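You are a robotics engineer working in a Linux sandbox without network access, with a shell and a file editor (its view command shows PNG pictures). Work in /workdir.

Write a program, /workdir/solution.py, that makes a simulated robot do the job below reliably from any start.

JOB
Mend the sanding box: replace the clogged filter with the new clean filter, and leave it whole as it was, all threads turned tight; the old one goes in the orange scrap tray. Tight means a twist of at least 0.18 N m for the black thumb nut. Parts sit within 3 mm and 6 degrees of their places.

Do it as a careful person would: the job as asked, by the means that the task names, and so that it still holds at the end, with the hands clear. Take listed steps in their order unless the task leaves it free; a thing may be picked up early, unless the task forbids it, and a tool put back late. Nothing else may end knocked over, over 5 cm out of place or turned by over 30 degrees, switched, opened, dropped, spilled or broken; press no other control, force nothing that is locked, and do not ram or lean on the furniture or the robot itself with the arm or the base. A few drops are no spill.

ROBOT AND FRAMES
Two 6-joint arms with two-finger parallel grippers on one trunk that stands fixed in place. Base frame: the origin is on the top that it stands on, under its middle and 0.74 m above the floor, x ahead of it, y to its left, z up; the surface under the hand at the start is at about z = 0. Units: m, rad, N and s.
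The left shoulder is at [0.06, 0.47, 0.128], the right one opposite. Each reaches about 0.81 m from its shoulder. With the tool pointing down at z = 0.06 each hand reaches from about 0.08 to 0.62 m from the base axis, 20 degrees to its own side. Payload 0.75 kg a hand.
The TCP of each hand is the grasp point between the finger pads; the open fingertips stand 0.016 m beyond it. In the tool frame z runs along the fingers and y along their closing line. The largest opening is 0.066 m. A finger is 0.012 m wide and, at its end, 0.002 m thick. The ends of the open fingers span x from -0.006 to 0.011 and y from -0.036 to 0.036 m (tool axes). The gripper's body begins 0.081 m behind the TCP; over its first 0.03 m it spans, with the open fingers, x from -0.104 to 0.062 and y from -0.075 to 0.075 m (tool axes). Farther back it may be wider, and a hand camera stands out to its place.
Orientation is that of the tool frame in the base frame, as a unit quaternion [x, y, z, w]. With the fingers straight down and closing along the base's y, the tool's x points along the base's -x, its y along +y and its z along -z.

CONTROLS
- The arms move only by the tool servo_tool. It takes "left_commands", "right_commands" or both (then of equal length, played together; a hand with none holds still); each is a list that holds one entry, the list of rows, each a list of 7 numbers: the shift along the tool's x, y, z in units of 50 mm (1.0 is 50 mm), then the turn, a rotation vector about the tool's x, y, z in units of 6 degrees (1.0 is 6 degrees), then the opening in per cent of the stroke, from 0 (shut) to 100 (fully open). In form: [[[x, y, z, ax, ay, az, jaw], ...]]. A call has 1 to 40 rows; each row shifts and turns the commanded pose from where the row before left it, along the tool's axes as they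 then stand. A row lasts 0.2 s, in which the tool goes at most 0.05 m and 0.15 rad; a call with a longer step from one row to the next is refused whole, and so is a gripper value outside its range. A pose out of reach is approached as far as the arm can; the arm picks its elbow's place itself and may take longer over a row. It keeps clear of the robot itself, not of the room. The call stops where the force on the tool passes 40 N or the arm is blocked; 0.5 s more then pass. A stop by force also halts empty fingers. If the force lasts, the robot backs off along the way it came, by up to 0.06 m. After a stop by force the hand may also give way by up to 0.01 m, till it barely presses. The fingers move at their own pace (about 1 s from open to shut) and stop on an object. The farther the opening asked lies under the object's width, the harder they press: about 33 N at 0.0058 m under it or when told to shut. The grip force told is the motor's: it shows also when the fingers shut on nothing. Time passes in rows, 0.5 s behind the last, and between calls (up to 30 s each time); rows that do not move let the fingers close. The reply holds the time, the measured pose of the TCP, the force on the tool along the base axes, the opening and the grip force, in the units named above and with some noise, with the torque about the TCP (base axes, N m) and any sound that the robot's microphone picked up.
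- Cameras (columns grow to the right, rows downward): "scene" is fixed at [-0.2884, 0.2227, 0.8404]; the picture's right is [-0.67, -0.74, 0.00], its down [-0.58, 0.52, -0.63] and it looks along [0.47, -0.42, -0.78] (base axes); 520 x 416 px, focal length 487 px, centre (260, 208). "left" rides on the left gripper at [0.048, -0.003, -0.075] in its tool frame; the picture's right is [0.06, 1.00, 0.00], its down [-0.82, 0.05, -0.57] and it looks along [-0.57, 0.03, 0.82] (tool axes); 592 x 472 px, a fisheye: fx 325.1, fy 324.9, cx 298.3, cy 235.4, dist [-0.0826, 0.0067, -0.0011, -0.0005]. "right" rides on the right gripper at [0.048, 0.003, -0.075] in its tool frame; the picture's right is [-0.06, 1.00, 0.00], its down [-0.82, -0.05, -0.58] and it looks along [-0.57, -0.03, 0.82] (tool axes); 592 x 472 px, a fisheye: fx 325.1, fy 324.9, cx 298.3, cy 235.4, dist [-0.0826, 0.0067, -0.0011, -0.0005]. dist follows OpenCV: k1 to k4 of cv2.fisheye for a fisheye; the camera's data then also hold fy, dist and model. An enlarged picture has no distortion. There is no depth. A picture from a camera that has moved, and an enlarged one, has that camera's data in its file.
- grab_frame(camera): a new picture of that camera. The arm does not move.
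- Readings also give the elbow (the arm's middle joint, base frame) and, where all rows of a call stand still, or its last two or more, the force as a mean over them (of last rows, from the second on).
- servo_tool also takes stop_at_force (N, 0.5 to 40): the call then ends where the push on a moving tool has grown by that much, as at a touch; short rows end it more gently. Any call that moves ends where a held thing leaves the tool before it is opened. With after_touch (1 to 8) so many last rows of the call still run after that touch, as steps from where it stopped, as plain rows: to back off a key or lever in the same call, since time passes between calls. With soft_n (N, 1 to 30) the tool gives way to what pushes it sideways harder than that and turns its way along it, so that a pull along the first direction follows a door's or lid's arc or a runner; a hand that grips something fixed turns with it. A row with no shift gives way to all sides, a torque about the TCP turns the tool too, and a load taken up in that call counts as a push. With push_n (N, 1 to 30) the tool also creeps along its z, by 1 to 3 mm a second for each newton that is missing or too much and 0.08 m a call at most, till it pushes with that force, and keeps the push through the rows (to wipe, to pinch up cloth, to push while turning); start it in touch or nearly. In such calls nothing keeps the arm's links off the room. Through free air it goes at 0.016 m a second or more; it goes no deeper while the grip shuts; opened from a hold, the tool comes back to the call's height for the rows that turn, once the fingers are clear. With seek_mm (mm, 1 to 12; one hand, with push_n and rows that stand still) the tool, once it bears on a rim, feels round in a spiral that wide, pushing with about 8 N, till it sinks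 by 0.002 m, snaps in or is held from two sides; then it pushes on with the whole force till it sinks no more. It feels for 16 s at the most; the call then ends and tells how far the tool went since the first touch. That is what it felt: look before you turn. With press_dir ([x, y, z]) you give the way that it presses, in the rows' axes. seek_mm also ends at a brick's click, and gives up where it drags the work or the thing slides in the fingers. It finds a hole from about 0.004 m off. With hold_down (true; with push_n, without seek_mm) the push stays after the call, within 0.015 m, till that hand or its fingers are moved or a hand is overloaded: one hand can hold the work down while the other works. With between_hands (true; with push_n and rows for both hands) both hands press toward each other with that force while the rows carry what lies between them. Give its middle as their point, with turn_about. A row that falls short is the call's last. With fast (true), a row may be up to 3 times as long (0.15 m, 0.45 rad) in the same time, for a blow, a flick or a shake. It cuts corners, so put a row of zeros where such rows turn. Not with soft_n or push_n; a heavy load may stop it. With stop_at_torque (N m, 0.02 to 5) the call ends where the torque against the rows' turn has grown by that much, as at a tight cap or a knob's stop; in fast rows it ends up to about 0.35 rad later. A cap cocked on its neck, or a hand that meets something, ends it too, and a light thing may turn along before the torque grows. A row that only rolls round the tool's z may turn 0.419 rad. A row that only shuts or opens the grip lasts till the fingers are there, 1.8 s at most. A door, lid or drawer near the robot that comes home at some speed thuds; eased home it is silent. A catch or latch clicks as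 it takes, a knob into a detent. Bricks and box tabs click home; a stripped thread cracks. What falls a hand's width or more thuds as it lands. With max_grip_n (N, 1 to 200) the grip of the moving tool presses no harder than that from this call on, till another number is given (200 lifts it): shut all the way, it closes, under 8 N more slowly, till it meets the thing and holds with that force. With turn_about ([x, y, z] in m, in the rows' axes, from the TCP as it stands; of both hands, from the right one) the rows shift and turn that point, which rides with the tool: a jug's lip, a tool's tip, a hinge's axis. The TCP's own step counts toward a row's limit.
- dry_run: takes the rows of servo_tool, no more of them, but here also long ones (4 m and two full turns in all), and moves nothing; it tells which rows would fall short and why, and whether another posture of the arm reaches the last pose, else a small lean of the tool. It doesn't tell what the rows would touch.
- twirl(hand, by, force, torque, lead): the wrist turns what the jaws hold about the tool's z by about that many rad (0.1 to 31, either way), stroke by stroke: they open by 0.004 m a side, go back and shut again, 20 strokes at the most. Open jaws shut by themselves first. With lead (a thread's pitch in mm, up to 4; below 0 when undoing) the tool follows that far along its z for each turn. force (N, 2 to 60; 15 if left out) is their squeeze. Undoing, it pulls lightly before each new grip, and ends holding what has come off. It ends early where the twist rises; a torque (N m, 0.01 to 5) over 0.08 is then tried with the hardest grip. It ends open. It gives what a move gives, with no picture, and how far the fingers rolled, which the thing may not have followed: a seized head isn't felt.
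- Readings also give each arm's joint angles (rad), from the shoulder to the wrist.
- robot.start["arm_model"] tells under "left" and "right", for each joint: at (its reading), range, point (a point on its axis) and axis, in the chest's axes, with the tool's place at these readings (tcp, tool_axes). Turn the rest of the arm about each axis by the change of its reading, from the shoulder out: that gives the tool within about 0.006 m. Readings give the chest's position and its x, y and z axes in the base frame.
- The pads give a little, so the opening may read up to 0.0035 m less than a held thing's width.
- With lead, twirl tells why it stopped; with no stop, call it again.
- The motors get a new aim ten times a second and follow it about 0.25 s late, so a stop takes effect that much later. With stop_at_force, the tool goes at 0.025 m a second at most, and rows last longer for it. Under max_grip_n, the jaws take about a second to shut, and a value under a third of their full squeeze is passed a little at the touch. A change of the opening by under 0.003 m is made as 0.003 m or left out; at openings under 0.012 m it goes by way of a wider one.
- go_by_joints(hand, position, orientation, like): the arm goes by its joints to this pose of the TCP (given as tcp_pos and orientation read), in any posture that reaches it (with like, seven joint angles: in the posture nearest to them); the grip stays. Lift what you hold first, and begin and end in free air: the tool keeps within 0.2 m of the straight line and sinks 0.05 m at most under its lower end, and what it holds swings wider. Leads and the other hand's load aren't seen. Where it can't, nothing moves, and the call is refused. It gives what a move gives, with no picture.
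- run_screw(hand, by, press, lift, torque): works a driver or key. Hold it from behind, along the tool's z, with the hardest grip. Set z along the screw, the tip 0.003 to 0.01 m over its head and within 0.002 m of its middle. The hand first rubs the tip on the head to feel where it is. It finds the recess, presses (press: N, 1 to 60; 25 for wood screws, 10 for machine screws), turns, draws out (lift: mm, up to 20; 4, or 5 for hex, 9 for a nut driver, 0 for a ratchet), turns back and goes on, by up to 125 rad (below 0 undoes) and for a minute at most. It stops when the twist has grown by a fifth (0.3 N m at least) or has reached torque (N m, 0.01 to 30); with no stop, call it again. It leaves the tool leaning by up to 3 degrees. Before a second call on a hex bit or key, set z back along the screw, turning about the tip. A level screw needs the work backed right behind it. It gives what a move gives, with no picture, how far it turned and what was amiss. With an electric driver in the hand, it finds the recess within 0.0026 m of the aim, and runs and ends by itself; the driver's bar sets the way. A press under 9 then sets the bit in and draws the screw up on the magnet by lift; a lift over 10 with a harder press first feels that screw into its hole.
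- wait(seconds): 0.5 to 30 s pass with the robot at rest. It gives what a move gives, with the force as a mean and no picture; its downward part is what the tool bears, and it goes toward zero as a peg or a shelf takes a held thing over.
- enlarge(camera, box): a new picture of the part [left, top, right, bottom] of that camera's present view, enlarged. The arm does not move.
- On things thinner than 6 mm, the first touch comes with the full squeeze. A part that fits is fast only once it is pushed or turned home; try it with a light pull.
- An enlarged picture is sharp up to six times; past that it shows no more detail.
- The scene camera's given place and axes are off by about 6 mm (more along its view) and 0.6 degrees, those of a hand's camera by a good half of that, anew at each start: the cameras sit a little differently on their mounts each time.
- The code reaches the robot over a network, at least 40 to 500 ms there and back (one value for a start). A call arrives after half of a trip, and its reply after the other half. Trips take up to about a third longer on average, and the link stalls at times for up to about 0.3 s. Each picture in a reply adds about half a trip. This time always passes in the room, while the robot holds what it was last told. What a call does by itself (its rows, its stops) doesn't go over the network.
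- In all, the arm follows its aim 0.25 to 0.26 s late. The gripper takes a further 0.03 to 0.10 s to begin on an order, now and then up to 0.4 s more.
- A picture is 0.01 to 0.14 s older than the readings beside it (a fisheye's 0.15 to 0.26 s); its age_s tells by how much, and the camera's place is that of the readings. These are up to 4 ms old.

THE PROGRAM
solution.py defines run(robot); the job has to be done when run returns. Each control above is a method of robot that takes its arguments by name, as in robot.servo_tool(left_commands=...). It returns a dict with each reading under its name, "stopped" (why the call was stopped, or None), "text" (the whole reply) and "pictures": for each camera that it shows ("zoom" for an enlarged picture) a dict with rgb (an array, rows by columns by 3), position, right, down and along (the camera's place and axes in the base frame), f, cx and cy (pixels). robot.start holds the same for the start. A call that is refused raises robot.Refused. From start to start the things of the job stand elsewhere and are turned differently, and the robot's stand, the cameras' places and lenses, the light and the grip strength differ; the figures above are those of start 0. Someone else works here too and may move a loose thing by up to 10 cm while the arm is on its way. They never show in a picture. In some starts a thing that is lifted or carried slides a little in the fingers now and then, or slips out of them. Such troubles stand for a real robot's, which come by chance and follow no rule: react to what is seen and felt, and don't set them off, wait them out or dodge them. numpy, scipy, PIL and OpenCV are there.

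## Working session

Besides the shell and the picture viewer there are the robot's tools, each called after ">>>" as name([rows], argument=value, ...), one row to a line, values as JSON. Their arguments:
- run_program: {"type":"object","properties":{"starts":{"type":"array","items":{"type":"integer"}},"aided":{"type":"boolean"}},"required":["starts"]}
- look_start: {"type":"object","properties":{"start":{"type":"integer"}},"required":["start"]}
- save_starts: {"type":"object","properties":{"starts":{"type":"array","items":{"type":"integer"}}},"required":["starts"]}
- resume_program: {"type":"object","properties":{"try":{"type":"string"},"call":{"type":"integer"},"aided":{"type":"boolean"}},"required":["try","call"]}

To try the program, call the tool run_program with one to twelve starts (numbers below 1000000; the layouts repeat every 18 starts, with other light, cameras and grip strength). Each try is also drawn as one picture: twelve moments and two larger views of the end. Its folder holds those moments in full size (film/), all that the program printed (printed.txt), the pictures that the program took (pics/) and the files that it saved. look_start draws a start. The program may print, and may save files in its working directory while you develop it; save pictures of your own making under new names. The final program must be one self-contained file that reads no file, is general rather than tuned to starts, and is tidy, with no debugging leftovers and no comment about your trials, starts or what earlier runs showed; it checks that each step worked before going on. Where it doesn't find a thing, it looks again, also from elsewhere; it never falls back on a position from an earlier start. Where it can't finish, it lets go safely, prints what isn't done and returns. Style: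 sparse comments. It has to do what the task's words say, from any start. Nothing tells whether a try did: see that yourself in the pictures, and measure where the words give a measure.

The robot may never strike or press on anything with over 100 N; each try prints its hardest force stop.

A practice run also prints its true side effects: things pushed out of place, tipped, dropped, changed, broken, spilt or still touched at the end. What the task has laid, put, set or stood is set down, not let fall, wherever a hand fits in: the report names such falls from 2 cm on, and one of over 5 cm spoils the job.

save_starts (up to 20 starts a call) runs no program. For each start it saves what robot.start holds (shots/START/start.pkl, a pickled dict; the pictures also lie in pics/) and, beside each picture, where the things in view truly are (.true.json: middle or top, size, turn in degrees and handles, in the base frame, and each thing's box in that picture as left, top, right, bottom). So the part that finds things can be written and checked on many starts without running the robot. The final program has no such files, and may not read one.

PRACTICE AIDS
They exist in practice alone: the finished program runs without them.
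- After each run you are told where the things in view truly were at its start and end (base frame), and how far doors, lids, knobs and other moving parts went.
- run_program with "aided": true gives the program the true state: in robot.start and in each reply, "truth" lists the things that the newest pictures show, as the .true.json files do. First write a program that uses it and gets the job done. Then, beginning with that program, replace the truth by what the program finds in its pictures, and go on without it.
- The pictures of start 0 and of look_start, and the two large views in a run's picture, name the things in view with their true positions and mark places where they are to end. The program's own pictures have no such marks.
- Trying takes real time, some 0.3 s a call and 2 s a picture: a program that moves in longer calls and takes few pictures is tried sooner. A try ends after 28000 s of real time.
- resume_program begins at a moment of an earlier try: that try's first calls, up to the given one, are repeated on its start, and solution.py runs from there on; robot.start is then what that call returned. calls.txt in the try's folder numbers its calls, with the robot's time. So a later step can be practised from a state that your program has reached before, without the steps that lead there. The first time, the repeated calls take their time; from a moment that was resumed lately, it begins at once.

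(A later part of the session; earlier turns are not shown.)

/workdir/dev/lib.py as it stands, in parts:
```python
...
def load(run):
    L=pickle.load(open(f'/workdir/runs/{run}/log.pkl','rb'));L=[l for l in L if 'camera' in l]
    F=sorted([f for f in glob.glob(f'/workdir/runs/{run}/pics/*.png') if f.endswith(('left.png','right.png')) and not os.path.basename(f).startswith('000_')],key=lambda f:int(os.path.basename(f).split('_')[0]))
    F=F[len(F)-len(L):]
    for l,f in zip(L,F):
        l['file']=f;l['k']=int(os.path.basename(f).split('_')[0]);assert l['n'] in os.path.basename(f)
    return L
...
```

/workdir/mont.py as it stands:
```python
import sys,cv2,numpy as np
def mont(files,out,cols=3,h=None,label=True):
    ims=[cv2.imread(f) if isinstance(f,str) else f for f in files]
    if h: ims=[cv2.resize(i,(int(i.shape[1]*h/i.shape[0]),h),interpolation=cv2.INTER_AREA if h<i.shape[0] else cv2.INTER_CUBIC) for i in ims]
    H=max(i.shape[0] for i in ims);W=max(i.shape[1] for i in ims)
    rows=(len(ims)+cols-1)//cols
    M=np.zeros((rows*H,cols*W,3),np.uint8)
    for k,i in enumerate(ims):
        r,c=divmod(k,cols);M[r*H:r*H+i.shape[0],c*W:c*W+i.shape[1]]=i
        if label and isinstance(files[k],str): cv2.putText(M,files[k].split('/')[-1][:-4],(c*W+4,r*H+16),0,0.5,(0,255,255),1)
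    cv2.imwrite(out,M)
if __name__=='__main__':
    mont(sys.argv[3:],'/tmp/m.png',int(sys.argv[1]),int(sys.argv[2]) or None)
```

>>> run_program(starts=[4,27,29,32,33,1,10,15], aided=true)

```text
start 4: the program ran to its end; ended at 1563 s after 987 calls; force stops 0; side effects: none; picture: runs/018_start4/film.png
truly, at the start (base frame, m): clean filter middle [0.124, -0.289, 0.03], turned -55.0 degrees; slatted grille middle [0.16, -0.045, 0.095], turned -90.0 degrees; black thumb nut middle [0.16, 0.033, 0.094], turned -90.0 degrees; black thumb nut middle [0.16, -0.123, 0.094], turned -90.0 degrees; clogged filter middle [0.16, -0.045, 0.062], turned -90.0 degrees; scrap tray top [0.185, 0.155, 0.014], turned -90.0 degrees; sanding box leaflet middle [0.498, -0.077, 0.133], turned -88.0 degrees; sanding box middle [0.175, -0.045, 0.056], turned -90.0 degrees; repair board middle [0.21, -0.045, 0.005], turned -90.0 degrees; orange scrap tray middle [0.185, 0.155, 0.023], turned -90.0 degrees
truly, at the end (base frame, m): clean filter middle [0.161, -0.043, 0.062], turned -90.0 degrees; slatted grille middle [0.161, -0.044, 0.094], turned -90.0 degrees; black thumb nut middle [0.161, 0.034, 0.094], turned -151.0 degrees; black thumb nut middle [0.161, -0.122, 0.094], turned -172.0 degrees; clogged filter middle [0.187, 0.156, 0.034], turned 0.0 degrees; scrap tray top [0.185, 0.156, 0.014], turned -90.0 degrees; orange scrap tray middle [0.185, 0.156, 0.023], turned -90.0 degrees; sanding box middle [0.176, -0.044, 0.056], turned -90.0 degrees; repair board middle [0.21, -0.044, 0.005], turned -90.0 degrees; folded blue t-shirt middle [0.31, 0.653, 0.031], turned -89.0 degrees; sanding box leaflet middle [0.498, -0.077, 0.133], turned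 -88.0 degrees; folded blue t-shirt middle [0.313, 0.657, 0.01], turned -91.0 degrees
Trying again: the grille slipped out of the fingers.
Trying again: the clean filter slipped out of the fingers.
Trying again: the grille slipped out of the fingers.
The sanding box is mended.

start 27: the program ran to its end; ended at 1309 s after 830 calls; force stops 0; side effects: none; picture: runs/018_start27/film.png
truly, at the start (base frame, m): clean filter middle [0.114, -0.312, 0.03], turned -40.0 degrees; slatted grille middle [0.16, -0.045, 0.095], turned -90.0 degrees; black thumb nut middle [0.16, 0.033, 0.094], turned -90.0 degrees; black thumb nut middle [0.16, -0.123, 0.094], turned -90.0 degrees; clogged filter middle [0.16, -0.045, 0.062], turned -90.0 degrees; scrap tray top [0.185, 0.155, 0.014], turned -90.0 degrees; sanding box leaflet middle [0.526, -0.002, 0.133], turned -99.0 degrees; sanding box middle [0.175, -0.045, 0.056], turned -90.0 degrees; repair board middle [0.21, -0.045, 0.005], turned -90.0 degrees; orange scrap tray middle [0.185, 0.155, 0.023], turned -90.0 degrees
truly, at the end (base frame, m): clean filter middle [0.16, -0.044, 0.062], turned -90.0 degrees; slatted grille middle [0.159, -0.044, 0.094], turned -90.0 degrees; black thumb nut middle [0.16, 0.034, 0.094], turned -169.0 degrees; black thumb nut middle [0.16, -0.122, 0.094], turned -159.0 degrees; clogged filter middle [0.185, 0.154, 0.034], turned 0.0 degrees; scrap tray top [0.185, 0.156, 0.014], turned -90.0 degrees; orange scrap tray middle [0.185, 0.156, 0.023], turned -90.0 degrees; sanding box middle [0.175, -0.044, 0.056], turned -90.0 degrees; repair board middle [0.21, -0.044, 0.005], turned -90.0 degrees; folded blue t-shirt middle [0.31, 0.653, 0.031],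 turned -89.0 degrees; folded blue t-shirt middle [0.313, 0.657, 0.01], turned -91.0 degrees
Trying again: the clogged filter slipped out of the fingers.
Trying again: the grille slipped out of the fingers.
The sanding box is mended.

start 29: the program ran to its end; ended at 1371 s after 887 calls; force stops 0; side effects: none; picture: runs/018_start29/film.png
truly, at the start (base frame, m): clean filter middle [0.126, -0.231, 0.03], turned 24.0 degrees; slatted grille middle [0.16, -0.045, 0.095], turned -90.0 degrees; black thumb nut middle [0.16, 0.033, 0.094], turned -90.0 degrees; black thumb nut middle [0.16, -0.123, 0.094], turned -90.0 degrees; clogged filter middle [0.16, -0.045, 0.062], turned -90.0 degrees; scrap tray top [0.185, 0.155, 0.014], turned -90.0 degrees; sanding box middle [0.175, -0.045, 0.056], turned -90.0 degrees; sanding box leaflet middle [0.496, -0.017, 0.133], turned -92.0 degrees; repair board middle [0.21, -0.045, 0.005], turned -90.0 degrees; orange scrap tray middle [0.185, 0.155, 0.023], turned -90.0 degrees
truly, at the end (base frame, m): clean filter middle [0.161, -0.043, 0.062], turned 90.0 degrees; slatted grille middle [0.162, -0.042, 0.094], turned -90.0 degrees; black thumb nut middle [0.161, 0.035, 0.094], turned -156.0 degrees; black thumb nut middle [0.161, -0.121, 0.094], turned -157.0 degrees; clogged filter middle [0.186, 0.158, 0.034], turned 1.0 degrees; scrap tray top [0.186, 0.156, 0.014], turned -90.0 degrees; orange scrap tray middle [0.186, 0.156, 0.023], turned -90.0 degrees; sanding box middle [0.176, -0.043, 0.056], turned -90.0 degrees; repair board middle [0.211, -0.044, 0.005], turned -90.0 degrees; sanding box leaflet middle [0.496, -0.017, 0.133], turned -92.0 degrees
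Trying again: the grille slipped out of the fingers.
Trying again: the clogged filter slipped out of the fingers.
Trying again: the grille slipped out of the fingers.
The sanding box is mended.

start 32: the program ran to its end; ended at 1184 s after 792 calls; force stops 0; side effects: none; picture: runs/018_start32/film.png
truly, at the start (base frame, m): clean filter middle [0.199, -0.305, 0.03], turned -78.0 degrees; slatted grille middle [0.16, -0.045, 0.095], turned -90.0 degrees; black thumb nut middle [0.16, 0.033, 0.094], turned -90.0 degrees; black thumb nut middle [0.16, -0.123, 0.094], turned -90.0 degrees; clogged filter middle [0.16, -0.045, 0.062], turned -90.0 degrees; scrap tray top [0.185, 0.155, 0.014], turned -90.0 degrees; sanding box middle [0.175, -0.045, 0.056], turned -90.0 degrees; repair board middle [0.21, -0.045, 0.005], turned -90.0 degrees; sanding box leaflet middle [0.512, -0.023, 0.133], turned -83.0 degrees; orange scrap tray middle [0.185, 0.155, 0.023], turned -90.0 degrees
truly, at the end (base frame, m): clean filter middle [0.16, -0.044, 0.062], turned -90.0 degrees; slatted grille middle [0.161, -0.044, 0.094], turned -90.0 degrees; black thumb nut middle [0.16, 0.034, 0.094], turned -166.0 degrees; black thumb nut middle [0.161, -0.122, 0.094], turned -155.0 degrees; clogged filter middle [0.185, 0.156, 0.034], turned 0.0 degrees; scrap tray top [0.185, 0.155, 0.014], turned -90.0 degrees; orange scrap tray middle [0.185, 0.155, 0.023], turned -90.0 degrees; sanding box middle [0.175, -0.044, 0.056], turned -90.0 degrees; repair board middle [0.21, -0.045, 0.005], turned -90.0 degrees; sanding box leaflet middle [0.512, -0.023, 0.133], turned -83.0 degrees
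Trying again: the grille slipped out of the fingers.
Trying again: lost sight of the grille.
The sanding box is mended.

start 33: the program ran to its end; ended at 1483 s after 862 calls; force stops 0; side effects: none; picture: runs/018_start33/film.png
truly, at the start (base frame, m): clean filter middle [0.196, -0.301, 0.03], turned -175.0 degrees; slatted grille middle [0.16, -0.045, 0.095], turned -90.0 degrees; black thumb nut middle [0.16, 0.033, 0.094], turned -90.0 degrees; black thumb nut middle [0.16, -0.123, 0.094], turned -90.0 degrees; clogged filter middle [0.16, -0.045, 0.062], turned -90.0 degrees; scrap tray top [0.185, 0.155, 0.014], turned -90.0 degrees; sanding box middle [0.175, -0.045, 0.056], turned -90.0 degrees; orange scrap tray middle [0.185, 0.155, 0.023], turned -90.0 degrees; repair board middle [0.21, -0.045, 0.005], turned -90.0 degrees; sanding box leaflet middle [0.525, -0.145, 0.133], turned -98.0 degrees
truly, at the end (base frame, m): clean filter middle [0.16, -0.046, 0.062], turned -91.0 degrees; slatted grille middle [0.161, -0.047, 0.094], turned -90.0 degrees; black thumb nut middle [0.16, 0.032, 0.094], turned -176.0 degrees; black thumb nut middle [0.16, -0.124, 0.094], turned -163.0 degrees; clogged filter middle [0.185, 0.157, 0.034], turned 0.0 degrees; scrap tray top [0.185, 0.156, 0.014], turned -90.0 degrees; orange scrap tray middle [0.185, 0.156, 0.023], turned -90.0 degrees; sanding box middle [0.175, -0.046, 0.056], turned -90.0 degrees; repair board middle [0.21, -0.046, 0.005], turned -90.0 degrees; sanding box leaflet middle [0.525, -0.145, 0.133], turned -98.0 degrees; folded blue t-shirt middle [0.31, 0.653, 0.031], turned -89.0 degrees; folded blue t-shirt middle [0.313, 0.657, 0.01], turned -91.0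 degrees
Trying again: the grille slipped out of the fingers.
Trying again: the clean filter slipped out of the fingers.
The sanding box is mended.

start 1: the program ran to its end; ended at 1570 s after 932 calls; force stops 0; side effects: none; picture: runs/018_start1/film.png
truly, at the start (base frame, m): clean filter middle [0.163, -0.249, 0.03], turned 36.0 degrees; slatted grille middle [0.16, 0.005, 0.095], turned -90.0 degrees; black thumb nut middle [0.16, 0.083, 0.094], turned -90.0 degrees; black thumb nut middle [0.16, -0.073, 0.094], turned -90.0 degrees; clogged filter middle [0.16, 0.005, 0.062], turned -90.0 degrees; scrap tray top [0.185, 0.205, 0.014], turned -90.0 degrees; sanding box leaflet middle [0.482, 0.065, 0.133], turned -92.0 degrees; orange scrap tray middle [0.185, 0.205, 0.023], turned -90.0 degrees; sanding box middle [0.175, 0.005, 0.056], turned -90.0 degrees; repair board middle [0.21, 0.005, 0.005], turned -90.0 degrees
truly, at the end (base frame, m): clean filter middle [0.162, 0.006, 0.062], turned 90.0 degrees; slatted grille middle [0.162, 0.006, 0.094], turned -90.0 degrees; black thumb nut middle [0.161, 0.084, 0.094], turned -156.0 degrees; black thumb nut middle [0.161, -0.072, 0.094], turned -151.0 degrees; clogged filter middle [0.188, 0.206, 0.034], turned 0.0 degrees; scrap tray top [0.186, 0.206, 0.014], turned -90.0 degrees; orange scrap tray middle [0.186, 0.206, 0.023], turned -90.0 degrees; sanding box middle [0.176, 0.006, 0.056], turned -90.0 degrees; sanding box leaflet middle [0.482, 0.065, 0.133], turned -92.0 degrees; repair board middle [0.211, 0.006, 0.005], turned -90.0 degrees
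Trying again: the right nut slipped out of the fingers.
Trying again: the clogged filter slipped out of the fingers.
Trying again: the clean filter slipped out of the fingers.
Trying again: something lies under the clean filter.
Trying again: something lies under the clean filter.
Trying again: something lies under the clean filter.
Trying again: something lies under the clean filter.
The sanding box is mended.

start 10: the program ran to its end; ended at 1359 s after 862 calls; force stops 0; side effects: none; picture: runs/018_start10/film.png
truly, at the start (base frame, m): clean filter middle [0.184, -0.269, 0.03], turned -145.0 degrees; slatted grille middle [0.16, -0.045, 0.095], turned -90.0 degrees; black thumb nut middle [0.16, 0.033, 0.094], turned -90.0 degrees; black thumb nut middle [0.16, -0.123, 0.094], turned -90.0 degrees; clogged filter middle [0.16, -0.045, 0.062], turned -90.0 degrees; scrap tray top [0.185, 0.155, 0.014], turned -90.0 degrees; sanding box middle [0.175, -0.045, 0.056], turned -90.0 degrees; repair board middle [0.21, -0.045, 0.005], turned -90.0 degrees; sanding box leaflet middle [0.508, 0.012, 0.133], turned -99.0 degrees; orange scrap tray middle [0.185, 0.155, 0.023], turned -90.0 degrees
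truly, at the end (base frame, m): clean filter middle [0.159, -0.044, 0.062], turned -90.0 degrees; slatted grille middle [0.16, -0.046, 0.094], turned -89.0 degrees; black thumb nut middle [0.159, 0.033, 0.094], turned -176.0 degrees; black thumb nut middle [0.16, -0.123, 0.094], turned -155.0 degrees; clogged filter middle [0.184, 0.155, 0.034], turned 0.0 degrees; scrap tray top [0.185, 0.155, 0.014], turned -90.0 degrees; orange scrap tray middle [0.185, 0.155, 0.023], turned -90.0 degrees; sanding box middle [0.175, -0.045, 0.056], turned -90.0 degrees; repair board middle [0.21, -0.045, 0.005], turned -90.0 degrees; folded blue t-shirt middle [0.31, 0.653, 0.031], turned -89.0 degrees; folded blue t-shirt middle [0.313, 0.657, 0.01], turned -91.0 degrees; sanding box leaflet middle [0.508, 0.012, 0.133], turned -99.0 degrees
Trying again: the grille slipped out of the fingers.
Trying again: the grille slipped out of the fingers.
Trying again: the clean filter slipped out of the fingers.
Trying again: the grille slipped out of the fingers.
The sanding box is mended.

start 15: the program ran to its end; ended at 932 s after 479 calls; force stops 0; side effects: none; picture: runs/018_start15/film.png
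truly, at the start (base frame, m): clean filter middle [0.196, -0.301, 0.03], turned -175.0 degrees; slatted grille middle [0.16, -0.045, 0.095], turned -90.0 degrees; black thumb nut middle [0.16, 0.033, 0.094], turned -90.0 degrees; black thumb nut middle [0.16, -0.123, 0.094], turned -90.0 degrees; clogged filter middle [0.16, -0.045, 0.062], turned -90.0 degrees; scrap tray top [0.185, 0.155, 0.014], turned -90.0 degrees; sanding box middle [0.175, -0.045, 0.056], turned -90.0 degrees; repair board middle [0.21, -0.045, 0.005], turned -90.0 degrees; orange scrap tray middle [0.185, 0.155, 0.023], turned -90.0 degrees; sanding box leaflet middle [0.524, -0.146, 0.133], turned -98.0 degrees
truly, at the end (base frame, m): clean filter middle [0.157, -0.052, 0.095], turned -89.0 degrees; slatted grille middle [0.271, 0.327, 0.011], turned 0.0 degrees; black thumb nut middle [0.301, 0.045, 0.018], turned -147.0 degrees; black thumb nut middle [0.302, -0.135, 0.018], turned -142.0 degrees; clogged filter middle [0.184, 0.156, 0.034], turned 0.0 degrees; scrap tray top [0.185, 0.155, 0.014], turned -90.0 degrees; orange scrap tray middle [0.185, 0.155, 0.023], turned -90.0 degrees; sanding box middle [0.175, -0.045, 0.056], turned -90.0 degrees; repair board middle [0.21, -0.045, 0.005], turned -90.0 degrees; sanding box leaflet middle [0.524, -0.146, 0.133], turned -98.0 degrees; folded blue t-shirt middle [0.31, 0.653, 0.031], turned -89.0 degrees; folded blue t-shirt middle [0.313, 0.657, 0.01], turned -91.0 degrees
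Trying again: the grille slipped out of the fingers.
Trying again: lost sight of the grille.
Trying again: the clogged filter slipped out of the fingers.
Trying again: the clean filter slipped out of the fingers.
Stopping: the clean filter is nowhere to be seen.
Not done: fitting the clean filter, fitting the grille, fitting and tightening the left nut, fitting and tightening the right nut.
```

```bash
cd /workdir; cat dev/lib.py; awk '/DROP clean/{p=1} p' runs/018_start15/notes.txt | cut -c1-230 | head -30; echo; awk '/DROP clean/{p=1} /=====.*fitting the grille/{p=0} p' runs/018_start1/notes.txt | cut -c1-200 | head -80
```

```text
import sys,json,pickle,glob,os
sys.path.insert(0,'/workdir');sys.path.insert(0,'/workdir/dev')
for _f in ('a_geom','b_vision','c_shapes','c_nut','d_arm'): exec(open(f'/workdir/src/{_f}.py').read())
from mont import mont
np.set_printoptions(precision=2,suppress=True,linewidth=200)
UNITS=np.array([1e3,1e3,1e3,57.3,57.3,57.3])
def note(*a): pass
def pic(path):
    p=json.load(open(path[:-4]+'.json'));p['rgb']=np.ascontiguousarray(cv2.imread(path)[...,::-1]);return p
def draw(v,k=2,gamma=1,marks=None):
    im=cv2.resize((255*(v.rgb[...,::-1]/255.)**gamma).astype(np.uint8),None,fx=k,fy=k,interpolation=cv2.INTER_CUBIC)
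    for uv,ag in ([v.marks] if marks is None else marks):
        for p,a in zip(uv,np.broadcast_to(ag,len(uv))): cv2.circle(im,tuple(int(x) for x in np.round(((p+.5)*k-.5)*8)),9,(0,int(255*a),int(255*(1-a))),-1,cv2.LINE_AA,3)
    return im
def rectify(v,T,x0,x1,y0,y1,res,z=0):
    """T: thing in camera frame"""
    X,Y=np.meshgrid(np.arange(x0,x1,res),np.arange(y0,y1,res));P=np.stack([X,-Y,0*X+z],-1)*MM
    return np.ascontiguousarray(v.sample(v.project(apply(T,P)),v.rgb)[...,::-1])
def bundle(views,Ts,fn,g,sg,iters=8,reach=3):
    g=np.array(g,float);g0=g.copy();n=len(g);Ts=list(Ts)
    for it in range(iters):
        S=fn(g);D=[(fn(g+1e-3*np.eye(n)[i]).edges[:,:3]-S.edges[:,:3])/1e-3 for i in range(n)]
        S.edges=np.c_[S.edges,np.arange(len(S.edges))]
        N=n+6*len(views);H=np.zeros((N,N));b=np.zeros(N);rs=[]
        for k,(v,T) in enumerate(zip(views,Ts)):
            E,P,uv,nn=visible_edges(v,S,T,());idx=E[:,10].astype(int)
            off,st=nearest_edges(v,uv,nn,E[:,9],reach)
            gr=np.stack([((v.project(P+d*1e-5)-uv)*nn).sum(1)/1e-5 for d in T[:3,:3].T],1)
            J=np.zeros((len(E),N));J[:,n+6*k:n+6*k+6]=np.c_[gr,np.cross(E[:,:3],gr)]
            for i in range(n):J[:,i]=(gr*D[i][idx]).sum(1)
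            w=st**2/(st**2+36)/(1+(off/(reach/3))**2)**1.5
            H+=J.T@(J*w[:,None]);b+=J.T@(w*off);v.marks=(uv,st**2/(st**2+36)*np.exp(-off**2));rs.append(v.marks[1].mean())
        H[:n,:n]+=np.diag(1/np.array(sg,float)**2);b[:n]-=(g-g0)/np.array(sg,float)**2;H[n:,n:]+=np.eye(N-n)*1e2
        d=np.linalg.solve(H,b);g+=d[:n]
        Ts=[T@from_vector(d[n+6*k:n+6*k+6]) for k,T in enumerate(Ts)]
    return g,Ts,np.array(rs)
class Bot: pass
def fake(start=0,name='left'):
    r=Bot();r.start=pickle.load(open(f'/workdir/shots/{start%18}/start.pkl','rb'));return Arm(r,name)
def keep(*a): pass
_A={}
def load(run):
    L=pickle.load(open(f'/workdir/runs/{run}/log.pkl','rb'));L=[l for l in L if 'camera' in l]
    F=sorted([f for f in glob.glob(f'/workdir/runs/{run}/pics/*.png') if f.endswith(('left.png','right.png')) and not os.path.basename(f).startswith('000_')],key=lambda f:int(os.path.basename(f).split('_')[0]))
    F=F[len(F)-len(L):]
    for l,f in zip(L,F):
        l['file']=f;l['k']=int(os.path.basename(f).split('_')[0]);assert l['n'] in os.path.basename(f)
    return L
def view_of(l,zoom=False):
    if l['n'] not in _A:_A[l['n']]=fake(0,l['n'])
    a=_A[l['n']];a.mount,a.error,a.opening=l['mount'],l['error'],l['op']
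    p=pic(l['file'] if not zoom else os.path.dirname(l['file'])+'/%03d_zoom.png'%(l['k']+1))
    a.robot.grab_frame=lambda camera:dict(pictures={camera:p})
    v=a.look();v.tool=v.camera@inv(a.mount);return v
440 671 DROP clean filter [163.1 -41.2 155.2]
441 672 MISHAP the clean filter slipped out of the fingers
447 680 r sees clean filter 0.36 316 [ 264.1  -164.85   58.7 ] 89.99 tilt 2.62 err [ 0.71  2.47 -1.91] TRUE [([0.157, -0.052, 0.095], -89.0, 35)]
449 707 r sees clean filter 0.39 313 [ 380.06 -292.27  104.48] 84.5 tilt 4.94 err [ 0.71  2.47 -1.91] TRUE [([0.157, -0.052, 0.095], -89.0, 35)]
451 730 r sees clean filter 0.36 315 [ 222.71 -265.44   55.4 ] -0.46 tilt 4.45 err [ 0.71  2.47 -1.91] TRUE [([0.157, -0.052, 0.095], -89.0, 35)]
455 758 r sees clean filter 0.42 245 [ 217.95 -304.92   17.87] -1.05 tilt 1.03 err [ 0.71  2.47 -1.91] TRUE [([0.157, -0.052, 0.095], -89.0, 35)]
457 781 r sees clean filter 0.45 243 [ 409.84 -263.5    33.35] 82.71 tilt 1.63 err [ 0.71  2.47 -1.91] TRUE [([0.157, -0.052, 0.095], -89.0, 35)]
459 807 r sees clean filter 0.36 304 [ 132.79 -131.58   55.31] 178.59 tilt 60.1 err [ 0.71  2.47 -1.91] TRUE [([0.157, -0.052, 0.095], -89.0, 35)]
461 834 r sees clean filter 0.4 315 [121.51 -65.04  24.76] 100.36 tilt 38.27 err [ 0.71  2.47 -1.91] TRUE [([0.157, -0.052, 0.095], -89.0, 35)]
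463 862 r sees clean filter 0.38 216 [198.96 -36.41  11.05] -80.87 tilt 32.06 err [ 0.71  2.47 -1.91] TRUE [([0.157, -0.052, 0.095], -89.0, 35)]
467 897 r sees clean filter 0.31 313 [ 259.38 -309.42   50.95] 89.22 tilt 2.86 err [ 0.71  2.47 -1.91] TRUE [([0.157, -0.052, 0.095], -89.0, 35)]
467 897 GIVE UP the clean filter is nowhere to be seen

418 785 DROP clean filter [170.9 -60.1 158. ]
419 787 MISHAP the clean filter slipped out of the fingers
425 795 r sees clean filter 0.77 312 [ 141.36 -130.02   70.48] -89.36 tilt 61.12 err [ 2.41 -3.1  -4.92] TRUE [([0.137, -0.119, 0.071], 90.0, 61)]
428 823 r sees clean filter 0.85 316 [ 140.69 -128.55   69.82] -90.48 tilt 60.7 err [ 2.41 -3.1  -4.92] TRUE [([0.137, -0.119, 0.071], 90.0, 61)]
431 827 r sees clean filter 0.86 245 [ 145.21 -125.77   67.6 ] -89.32 tilt 61.73 err [ 2.41 -3.1  -4.92]
433 828 r sees clean filter 0.84 248 [ 146.42 -127.07   67.62] -89.2 tilt 61.62 err [ 2.41 -3.1  -4.92]
439 836 r sees clean filter 0.82 236 [ 145.55 -126.77   66.97] -89.58 tilt 60.95 err [ 2.41 -3.1  -4.92]
442 839 r sees clean filter 0.82 213 [ 144.82 -126.94   66.97] -89.64 tilt 60.98 err [ 2.41 -3.1  -4.92]
443 841 r grips clean filter 7.0 [-6.11  0.    2.67 -0.5  30.39 -0.42]
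452 856 r feels clean filter 0.92 190 [  4.65  -0.03   0.87  -0.02 -30.34  -0.24]
456 862 r lowered clean filter [ 0.03 -0.02 10.34  0.14 -0.05  0.44] aim 9.0 [ 3.1 -2.1  7. ] [([0.196, -0.215, 0.033], 2.0, 4)]
457 863 MISHAP something lies under the clean filter
465 875 r feels clean filter 0.88 189 [  4.54   0.01   0.89   0.21 -29.89  -0.05]
471 883 r lowered clean filter [-0.9  -0.34  9.63  0.05  0.29  0.05] aim 7.5 [ 1.8 -0.9  5.8] [([0.277, -0.38, 0.023], 2.0, 6)]
472 884 MISHAP something lies under the clean filter
479 895 r feels clean filter 0.92 190 [  4.42   0.04   0.81   0.32 -29.31  -0.12]
484 902 r lowered clean filter [-0.05 -0.36  9.92 -0.04  0.14  0.33] aim 9.0 [3.7 0.6 6.7] [([0.196, -0.215, 0.033], 2.0, 5)]
485 903 MISHAP something lies under the clean filter
493 915 r feels clean filter 0.89 190 [  4.24   0.03   0.9    0.19 -29.04  -0.07]
499 923 r lowered clean filter [ 0.12 -0.22  9.04  0.27 -0.19  0.29] aim 7.5 [3.5 0.6 8.4] [([0.278, -0.38, 0.023], 2.0, 5)]
500 924 MISHAP something lies under the clean filter
507 935 r feels clean filter 0.94 190 [  6.87  -0.04  -4.04  -0.1  -28.22  -0.13]
513 942 r lowered clean filter [ 0.37 -0.67  8.9   0.05 -0.1   0.27] aim 6.0 [ 0.7 -2.   6.5] [([0.196, -0.215, 0.032], 1.0, 4)]
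520 950 r sees clean filter 0.91 224 [ 198.38 -213.1    37.55] 1.17 tilt 4.5 err [ 2.41 -3.1  -4.92]
523 956 r sees box 0.81 324 [167.    -4.54  82.24] 90.39 tilt 0.25 err [ 2.41 -3.1  -4.92]
526 959 r sees box 0.81 232 [168.37  -6.45  81.9 ] 90.15 tilt 0.27 err [ 2.17 -3.16 -4.91]
528 961 r sees box 0.79 218 [168.6   -6.04  81.29] 89.94 tilt 0.07 err [ 2.44 -3.11 -4.92]
531 966 r sees clean filter 0.92 303 [ 199.1  -224.22   29.07] 1.52 tilt 0.68 err [ 2.41 -3.05 -4.92]
534 970 r sees clean filter 0.94 243 [ 198.86 -222.42   29.56] 1.02 tilt 1.05 err [ 2.41 -3.05 -4.92]
538 975 r sees clean filter 0.93 225 [ 199.9  -222.69   30.93] 0.82 tilt 1.09 err [ 2.41 -3.05 -4.92]
541 978 r sees clean filter 0.91 205 [ 200.13 -223.83   29.97] 0.65 tilt 0.75 err [ 2.41 -3.05 -4.92]
542 979 r grips clean filter 7.0 [-0.86  0.54 -0.05 -0.11  0.06 -0.07]
549 991 r feels clean filter 0.94 180 [-1.38 -0.07  0.35 -0.06 -0.17 -0.12]
591 1038 r lowered clean filter [-0.1   0.01  1.38  0.15 -0.03 -0.12] aim -3.5 [ 0.8 -1.4 10.4] [([0.161, 0.006, 0.062], 90.0, 0)]
593 1039 r feels clean filter 0.72 179 [-1.44 -0.04  0.07 -0.05  0.32 -0.21]
593 1039 ends [-78.09   0.51   1.65  77.91  -0.05   0.71]
599 1047 r sees clean filter 0.88 239 [168.5   -5.53  60.92] 89.92 tilt 0.24 err [ 2.41 -3.05 -4.92]
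600 1047 r sees box 0.74 151 [168.14  -5.69  82.05] 89.98 tilt 0.32 err [ 2.41 -3.05 -4.92]
600 1047 check clean filter [0.12 0.21 0.36] 0.24 -0.05
```

```bash
cd /workdir; python3 - <<'E'
exec(open('dev/lib.py').read())
L=[l for l in load('018_start15') if l['call']>441]
for l in L: print(l['call'],l['file'],l['camera'][:3,3])
os.system('python3 mont.py 3 400 '+' '.join(l['file'] for l in L[:9]))
E
```

```text
447 /workdir/runs/018_start15/pics/494_right.png [ 0.16 -0.2   0.31]
449 /workdir/runs/018_start15/pics/497_right.png [ 0.2  -0.34  0.31]
451 /workdir/runs/018_start15/pics/499_right.png [ 0.16 -0.27  0.31]
455 /workdir/runs/018_start15/pics/504_right.png [ 0.29 -0.45  0.31]
457 /workdir/runs/018_start15/pics/506_right.png [ 0.27 -0.23  0.3 ]
459 /workdir/runs/018_start15/pics/509_right.png [ 0.16 -0.15  0.31]
461 /workdir/runs/018_start15/pics/511_right.png [ 0.27 -0.07  0.31]
463 /workdir/runs/018_start15/pics/514_right.png [ 0.16 -0.01  0.31]
467 /workdir/runs/018_start15/pics/518_right.png [ 0.32 -0.55  0.31]
```

View /tmp/m.png

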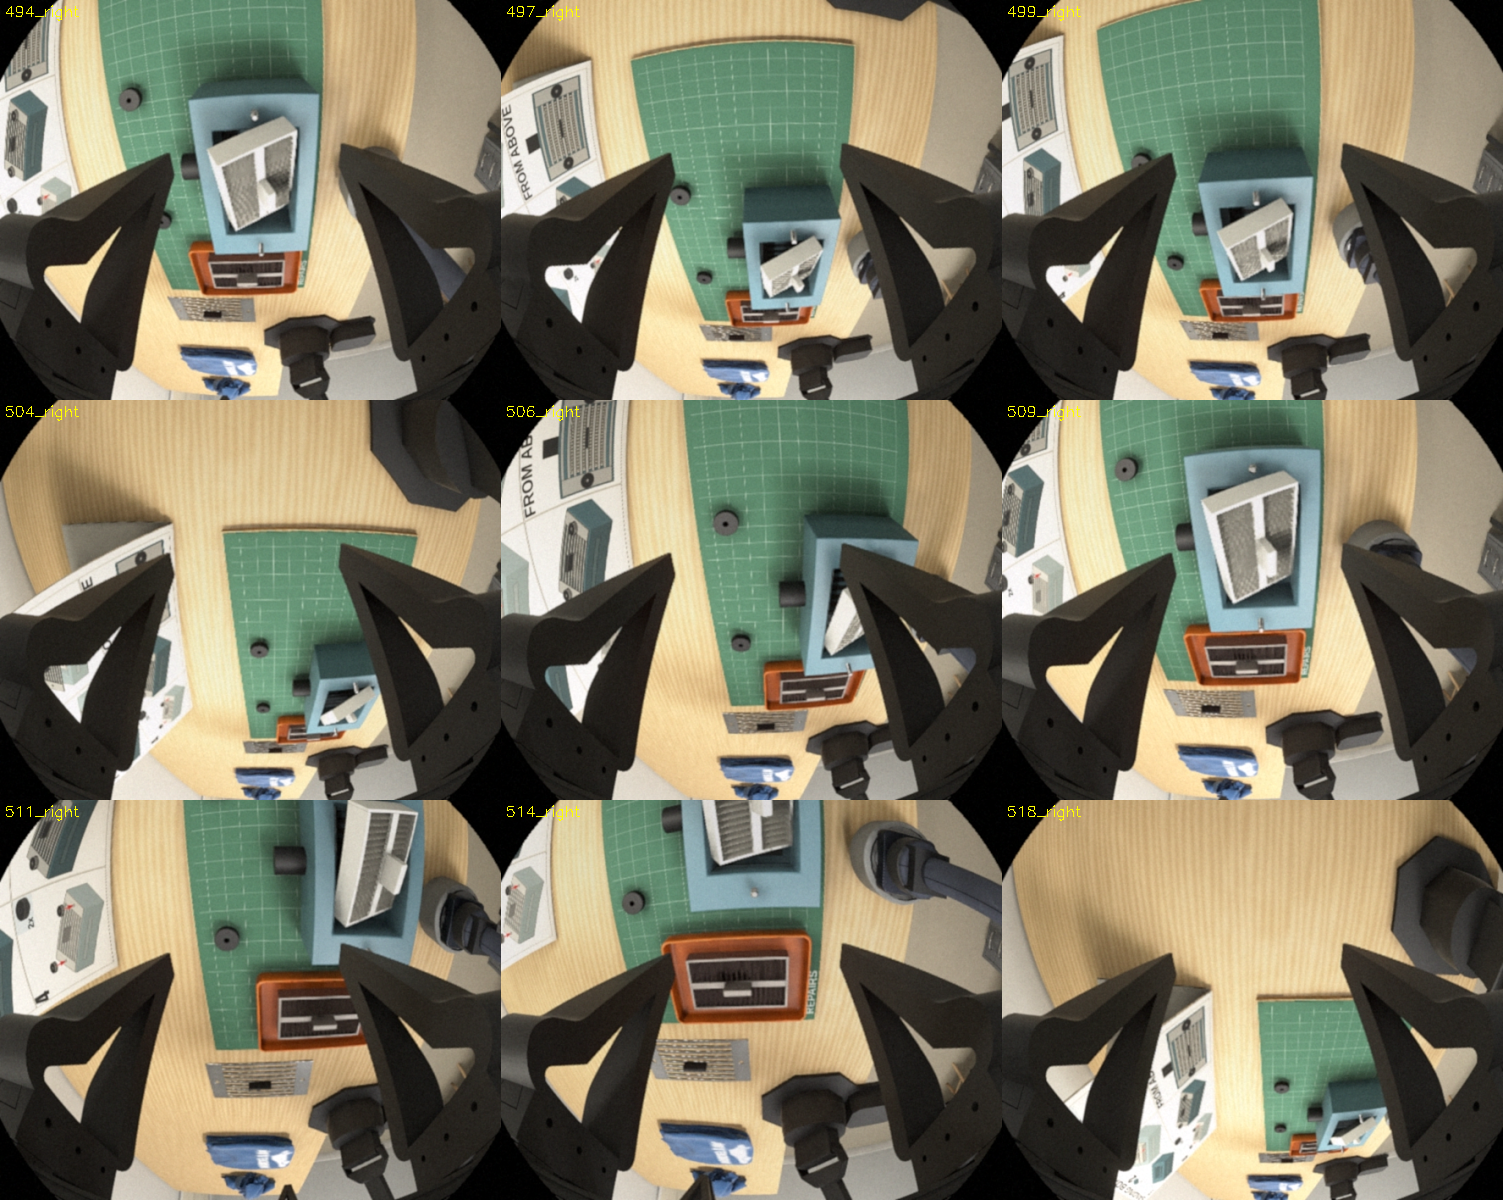

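```bash
cd /workdir; cat > dev/lean_cases.py <<'E'
exec(open('/workdir/dev/lib.py').read())
cases=[]
for d in sorted(glob.glob('/workdir/runs/01[3-8]_start*')):
    run=os.path.basename(d)
    if run.startswith('017'): continue
    try: L=load(run)
    except Exception as e: print(run,e); continue
    for l in L:
        p=l.get('part')
        if p in ('grille','clean filter','clogged filter') and l.get('truth') and abs(l['camera'][2,3]-0.305)<0.03:
            t=[t for t in l['truth'] if t['name']=={'grille':'slatted grille'}.get(p,p)]
            if t and t[0]['tilt']>10:
                cases.append((run,l,t[0])); print(run,l['call'],p,t[0]['centre'],t[0]['yaw'],t[0]['tilt'],round(l.get('share',0),2),l['camera'][:3,3], None if l['prior'] is None else l['prior'][:3,3])
pickle.dump(cases,open('/tmp/lean_cases.pkl','wb'))
E
python3 dev/lean_cases.py; nproc
```

```text
014_start27 357 clean filter [0.169, -0.168, 0.071] -90.0 62 0.41 [ 0.2  -0.33  0.3 ] [ 0.15 -0.1   0.03]
014_start27 360 clean filter [0.169, -0.168, 0.071] -90.0 62 0.36 [ 0.16 -0.26  0.3 ] [ 0.15 -0.1   0.03]
014_start27 364 clean filter [0.169, -0.168, 0.071] -90.0 62 0.4 [ 0.29 -0.45  0.3 ] [ 0.15 -0.1   0.03]
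014_start27 366 clean filter [0.169, -0.168, 0.071] -90.0 62 0.54 [ 0.27 -0.22  0.3 ] [ 0.15 -0.1   0.03]
014_start27 372 clean filter [0.169, -0.168, 0.071] -90.0 62 0.42 [ 0.16 -0.15  0.3 ] [ 0.47 -0.1   0.02]
014_start27 374 clean filter [0.169, -0.168, 0.071] -90.0 62 0.47 [ 0.27 -0.06  0.3 ] [ 0.47 -0.1   0.02]
014_start27 376 clean filter [0.169, -0.168, 0.071] -90.0 62 0.36 [ 0.16 -0.    0.3 ] [ 0.47 -0.1   0.02]
014_start27 380 clean filter [0.169, -0.168, 0.071] -90.0 62 0.39 [ 0.32 -0.55  0.3 ] [ 0.47 -0.1   0.02]
015_start1 450 clean filter [0.164, -0.139, 0.068] 46.0 39 0.91 [ 0.17 -0.26  0.3 ] [ 0.17 -0.1   0.14]
015_start1 647 grille [0.192, 0.123, 0.085] -69.0 24 0.8 [0.18 0.22 0.31] [0.18 0.07 0.13]
015_start27 514 grille [0.212, 0.109, 0.076] -57.0 35 0.88 [0.2  0.23 0.31] [0.2  0.07 0.14]
015_start27 546 grille [0.322, 0.137, 0.032] -66.0 15 0.86 [0.23 0.34 0.31] [0.23 0.19 0.15]
015_start4 365 clogged filter [0.152, -0.017, 0.104] -84.0 26 0.43 [0.17 0.21 0.31] [0.17 0.05 0.14]
015_start4 367 clogged filter [0.152, -0.017, 0.104] -84.0 26 0.43 [0.2  0.34 0.31] [0.17 0.05 0.14]
015_start4 369 clogged filter [0.152, -0.017, 0.104] -84.0 26 0.37 [0.16 0.27 0.31] [0.17 0.05 0.14]
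015_start4 373 clogged filter [0.152, -0.017, 0.104] -84.0 26 0.45 [0.29 0.45 0.31] [0.17 0.05 0.14]
015_start4 376 clogged filter [0.152, -0.017, 0.104] -84.0 26 0.36 [0.27 0.23 0.31] [0.17 0.05 0.14]
015_start4 378 clogged filter [0.152, -0.017, 0.104] -84.0 26 0.43 [0.16 0.15 0.31] [0.17 0.05 0.14]
015_start4 380 clogged filter [0.152, -0.017, 0.104] -84.0 26 0.41 [0.27 0.07 0.31] [0.17 0.05 0.14]
015_start4 382 clogged filter [0.152, -0.017, 0.104] -84.0 26 0.38 [0.16 0.01 0.31] [0.17 0.05 0.14]
015_start4 386 clogged filter [0.152, -0.017, 0.104] -84.0 26 0.5 [0.32 0.55 0.31] [0.17 0.05 0.14]
018_start1 425 clean filter [0.137, -0.119, 0.071] 90.0 61 0.77 [ 0.17 -0.21  0.3 ] [ 0.17 -0.06  0.14]
018_start10 250 grille [0.203, 0.122, 0.062] -45.0 30 0.89 [0.21 0.28 0.31] [0.21 0.13 0.14]
018_start15 244 grille [0.247, 0.25, 0.031] -11.0 24 0.87 [0.26 0.41 0.31] [0.25 0.27 0.14]
018_start15 447 clean filter [0.157, -0.052, 0.095] -89.0 35 0.36 [ 0.16 -0.2   0.31] [ 0.16 -0.04  0.13]
018_start15 449 clean filter [0.157, -0.052, 0.095] -89.0 35 0.39 [ 0.2  -0.34  0.31] [ 0.16 -0.04  0.13]
018_start15 451 clean filter [0.157, -0.052, 0.095] -89.0 35 0.36 [ 0.16 -0.27  0.31] [ 0.16 -0.04  0.13]
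018_start15 455 clean filter [0.157, -0.052, 0.095] -89.0 35 0.42 [ 0.29 -0.45  0.31] [ 0.16 -0.04  0.13]
018_start15 457 clean filter [0.157, -0.052, 0.095] -89.0 35 0.45 [ 0.27 -0.23  0.3 ] [ 0.16 -0.04  0.13]
018_start15 459 clean filter [0.157, -0.052, 0.095] -89.0 35 0.36 [ 0.16 -0.15  0.31] [ 0.16 -0.04  0.13]
018_start15 461 clean filter [0.157, -0.052, 0.095] -89.0 35 0.4 [ 0.27 -0.07  0.31] [ 0.16 -0.04  0.13]
018_start15 463 clean filter [0.157, -0.052, 0.095] -89.0 35 0.38 [ 0.16 -0.01  0.31] [ 0.16 -0.04  0.13]
018_start15 467 clean filter [0.157, -0.052, 0.095] -89.0 35 0.31 [ 0.32 -0.55  0.31] [ 0.16 -0.04  0.13]
018_start27 288 clogged filter [0.18, 0.146, 0.046] -47.0 11 0.92 [0.18 0.25 0.31] [0.18 0.1  0.14]
018_start29 257 grille [0.252, 0.262, 0.028] -15.0 21 0.84 [0.28 0.45 0.3 ] [0.27 0.31 0.14]
018_start33 246 grille [0.208, 0.121, 0.062] -48.0 30 0.83 [0.21 0.3  0.31] [0.21 0.14 0.14]
018_start4 382 clean filter [0.154, -0.193, 0.066] -56.0 46 0.76 [ 0.15 -0.3   0.31] [ 0.15 -0.14  0.14]
018_start4 578 grille [0.23, 0.171, 0.056] -61.0 13 0.91 [0.19 0.22 0.31] [0.19 0.06 0.13]
2
```

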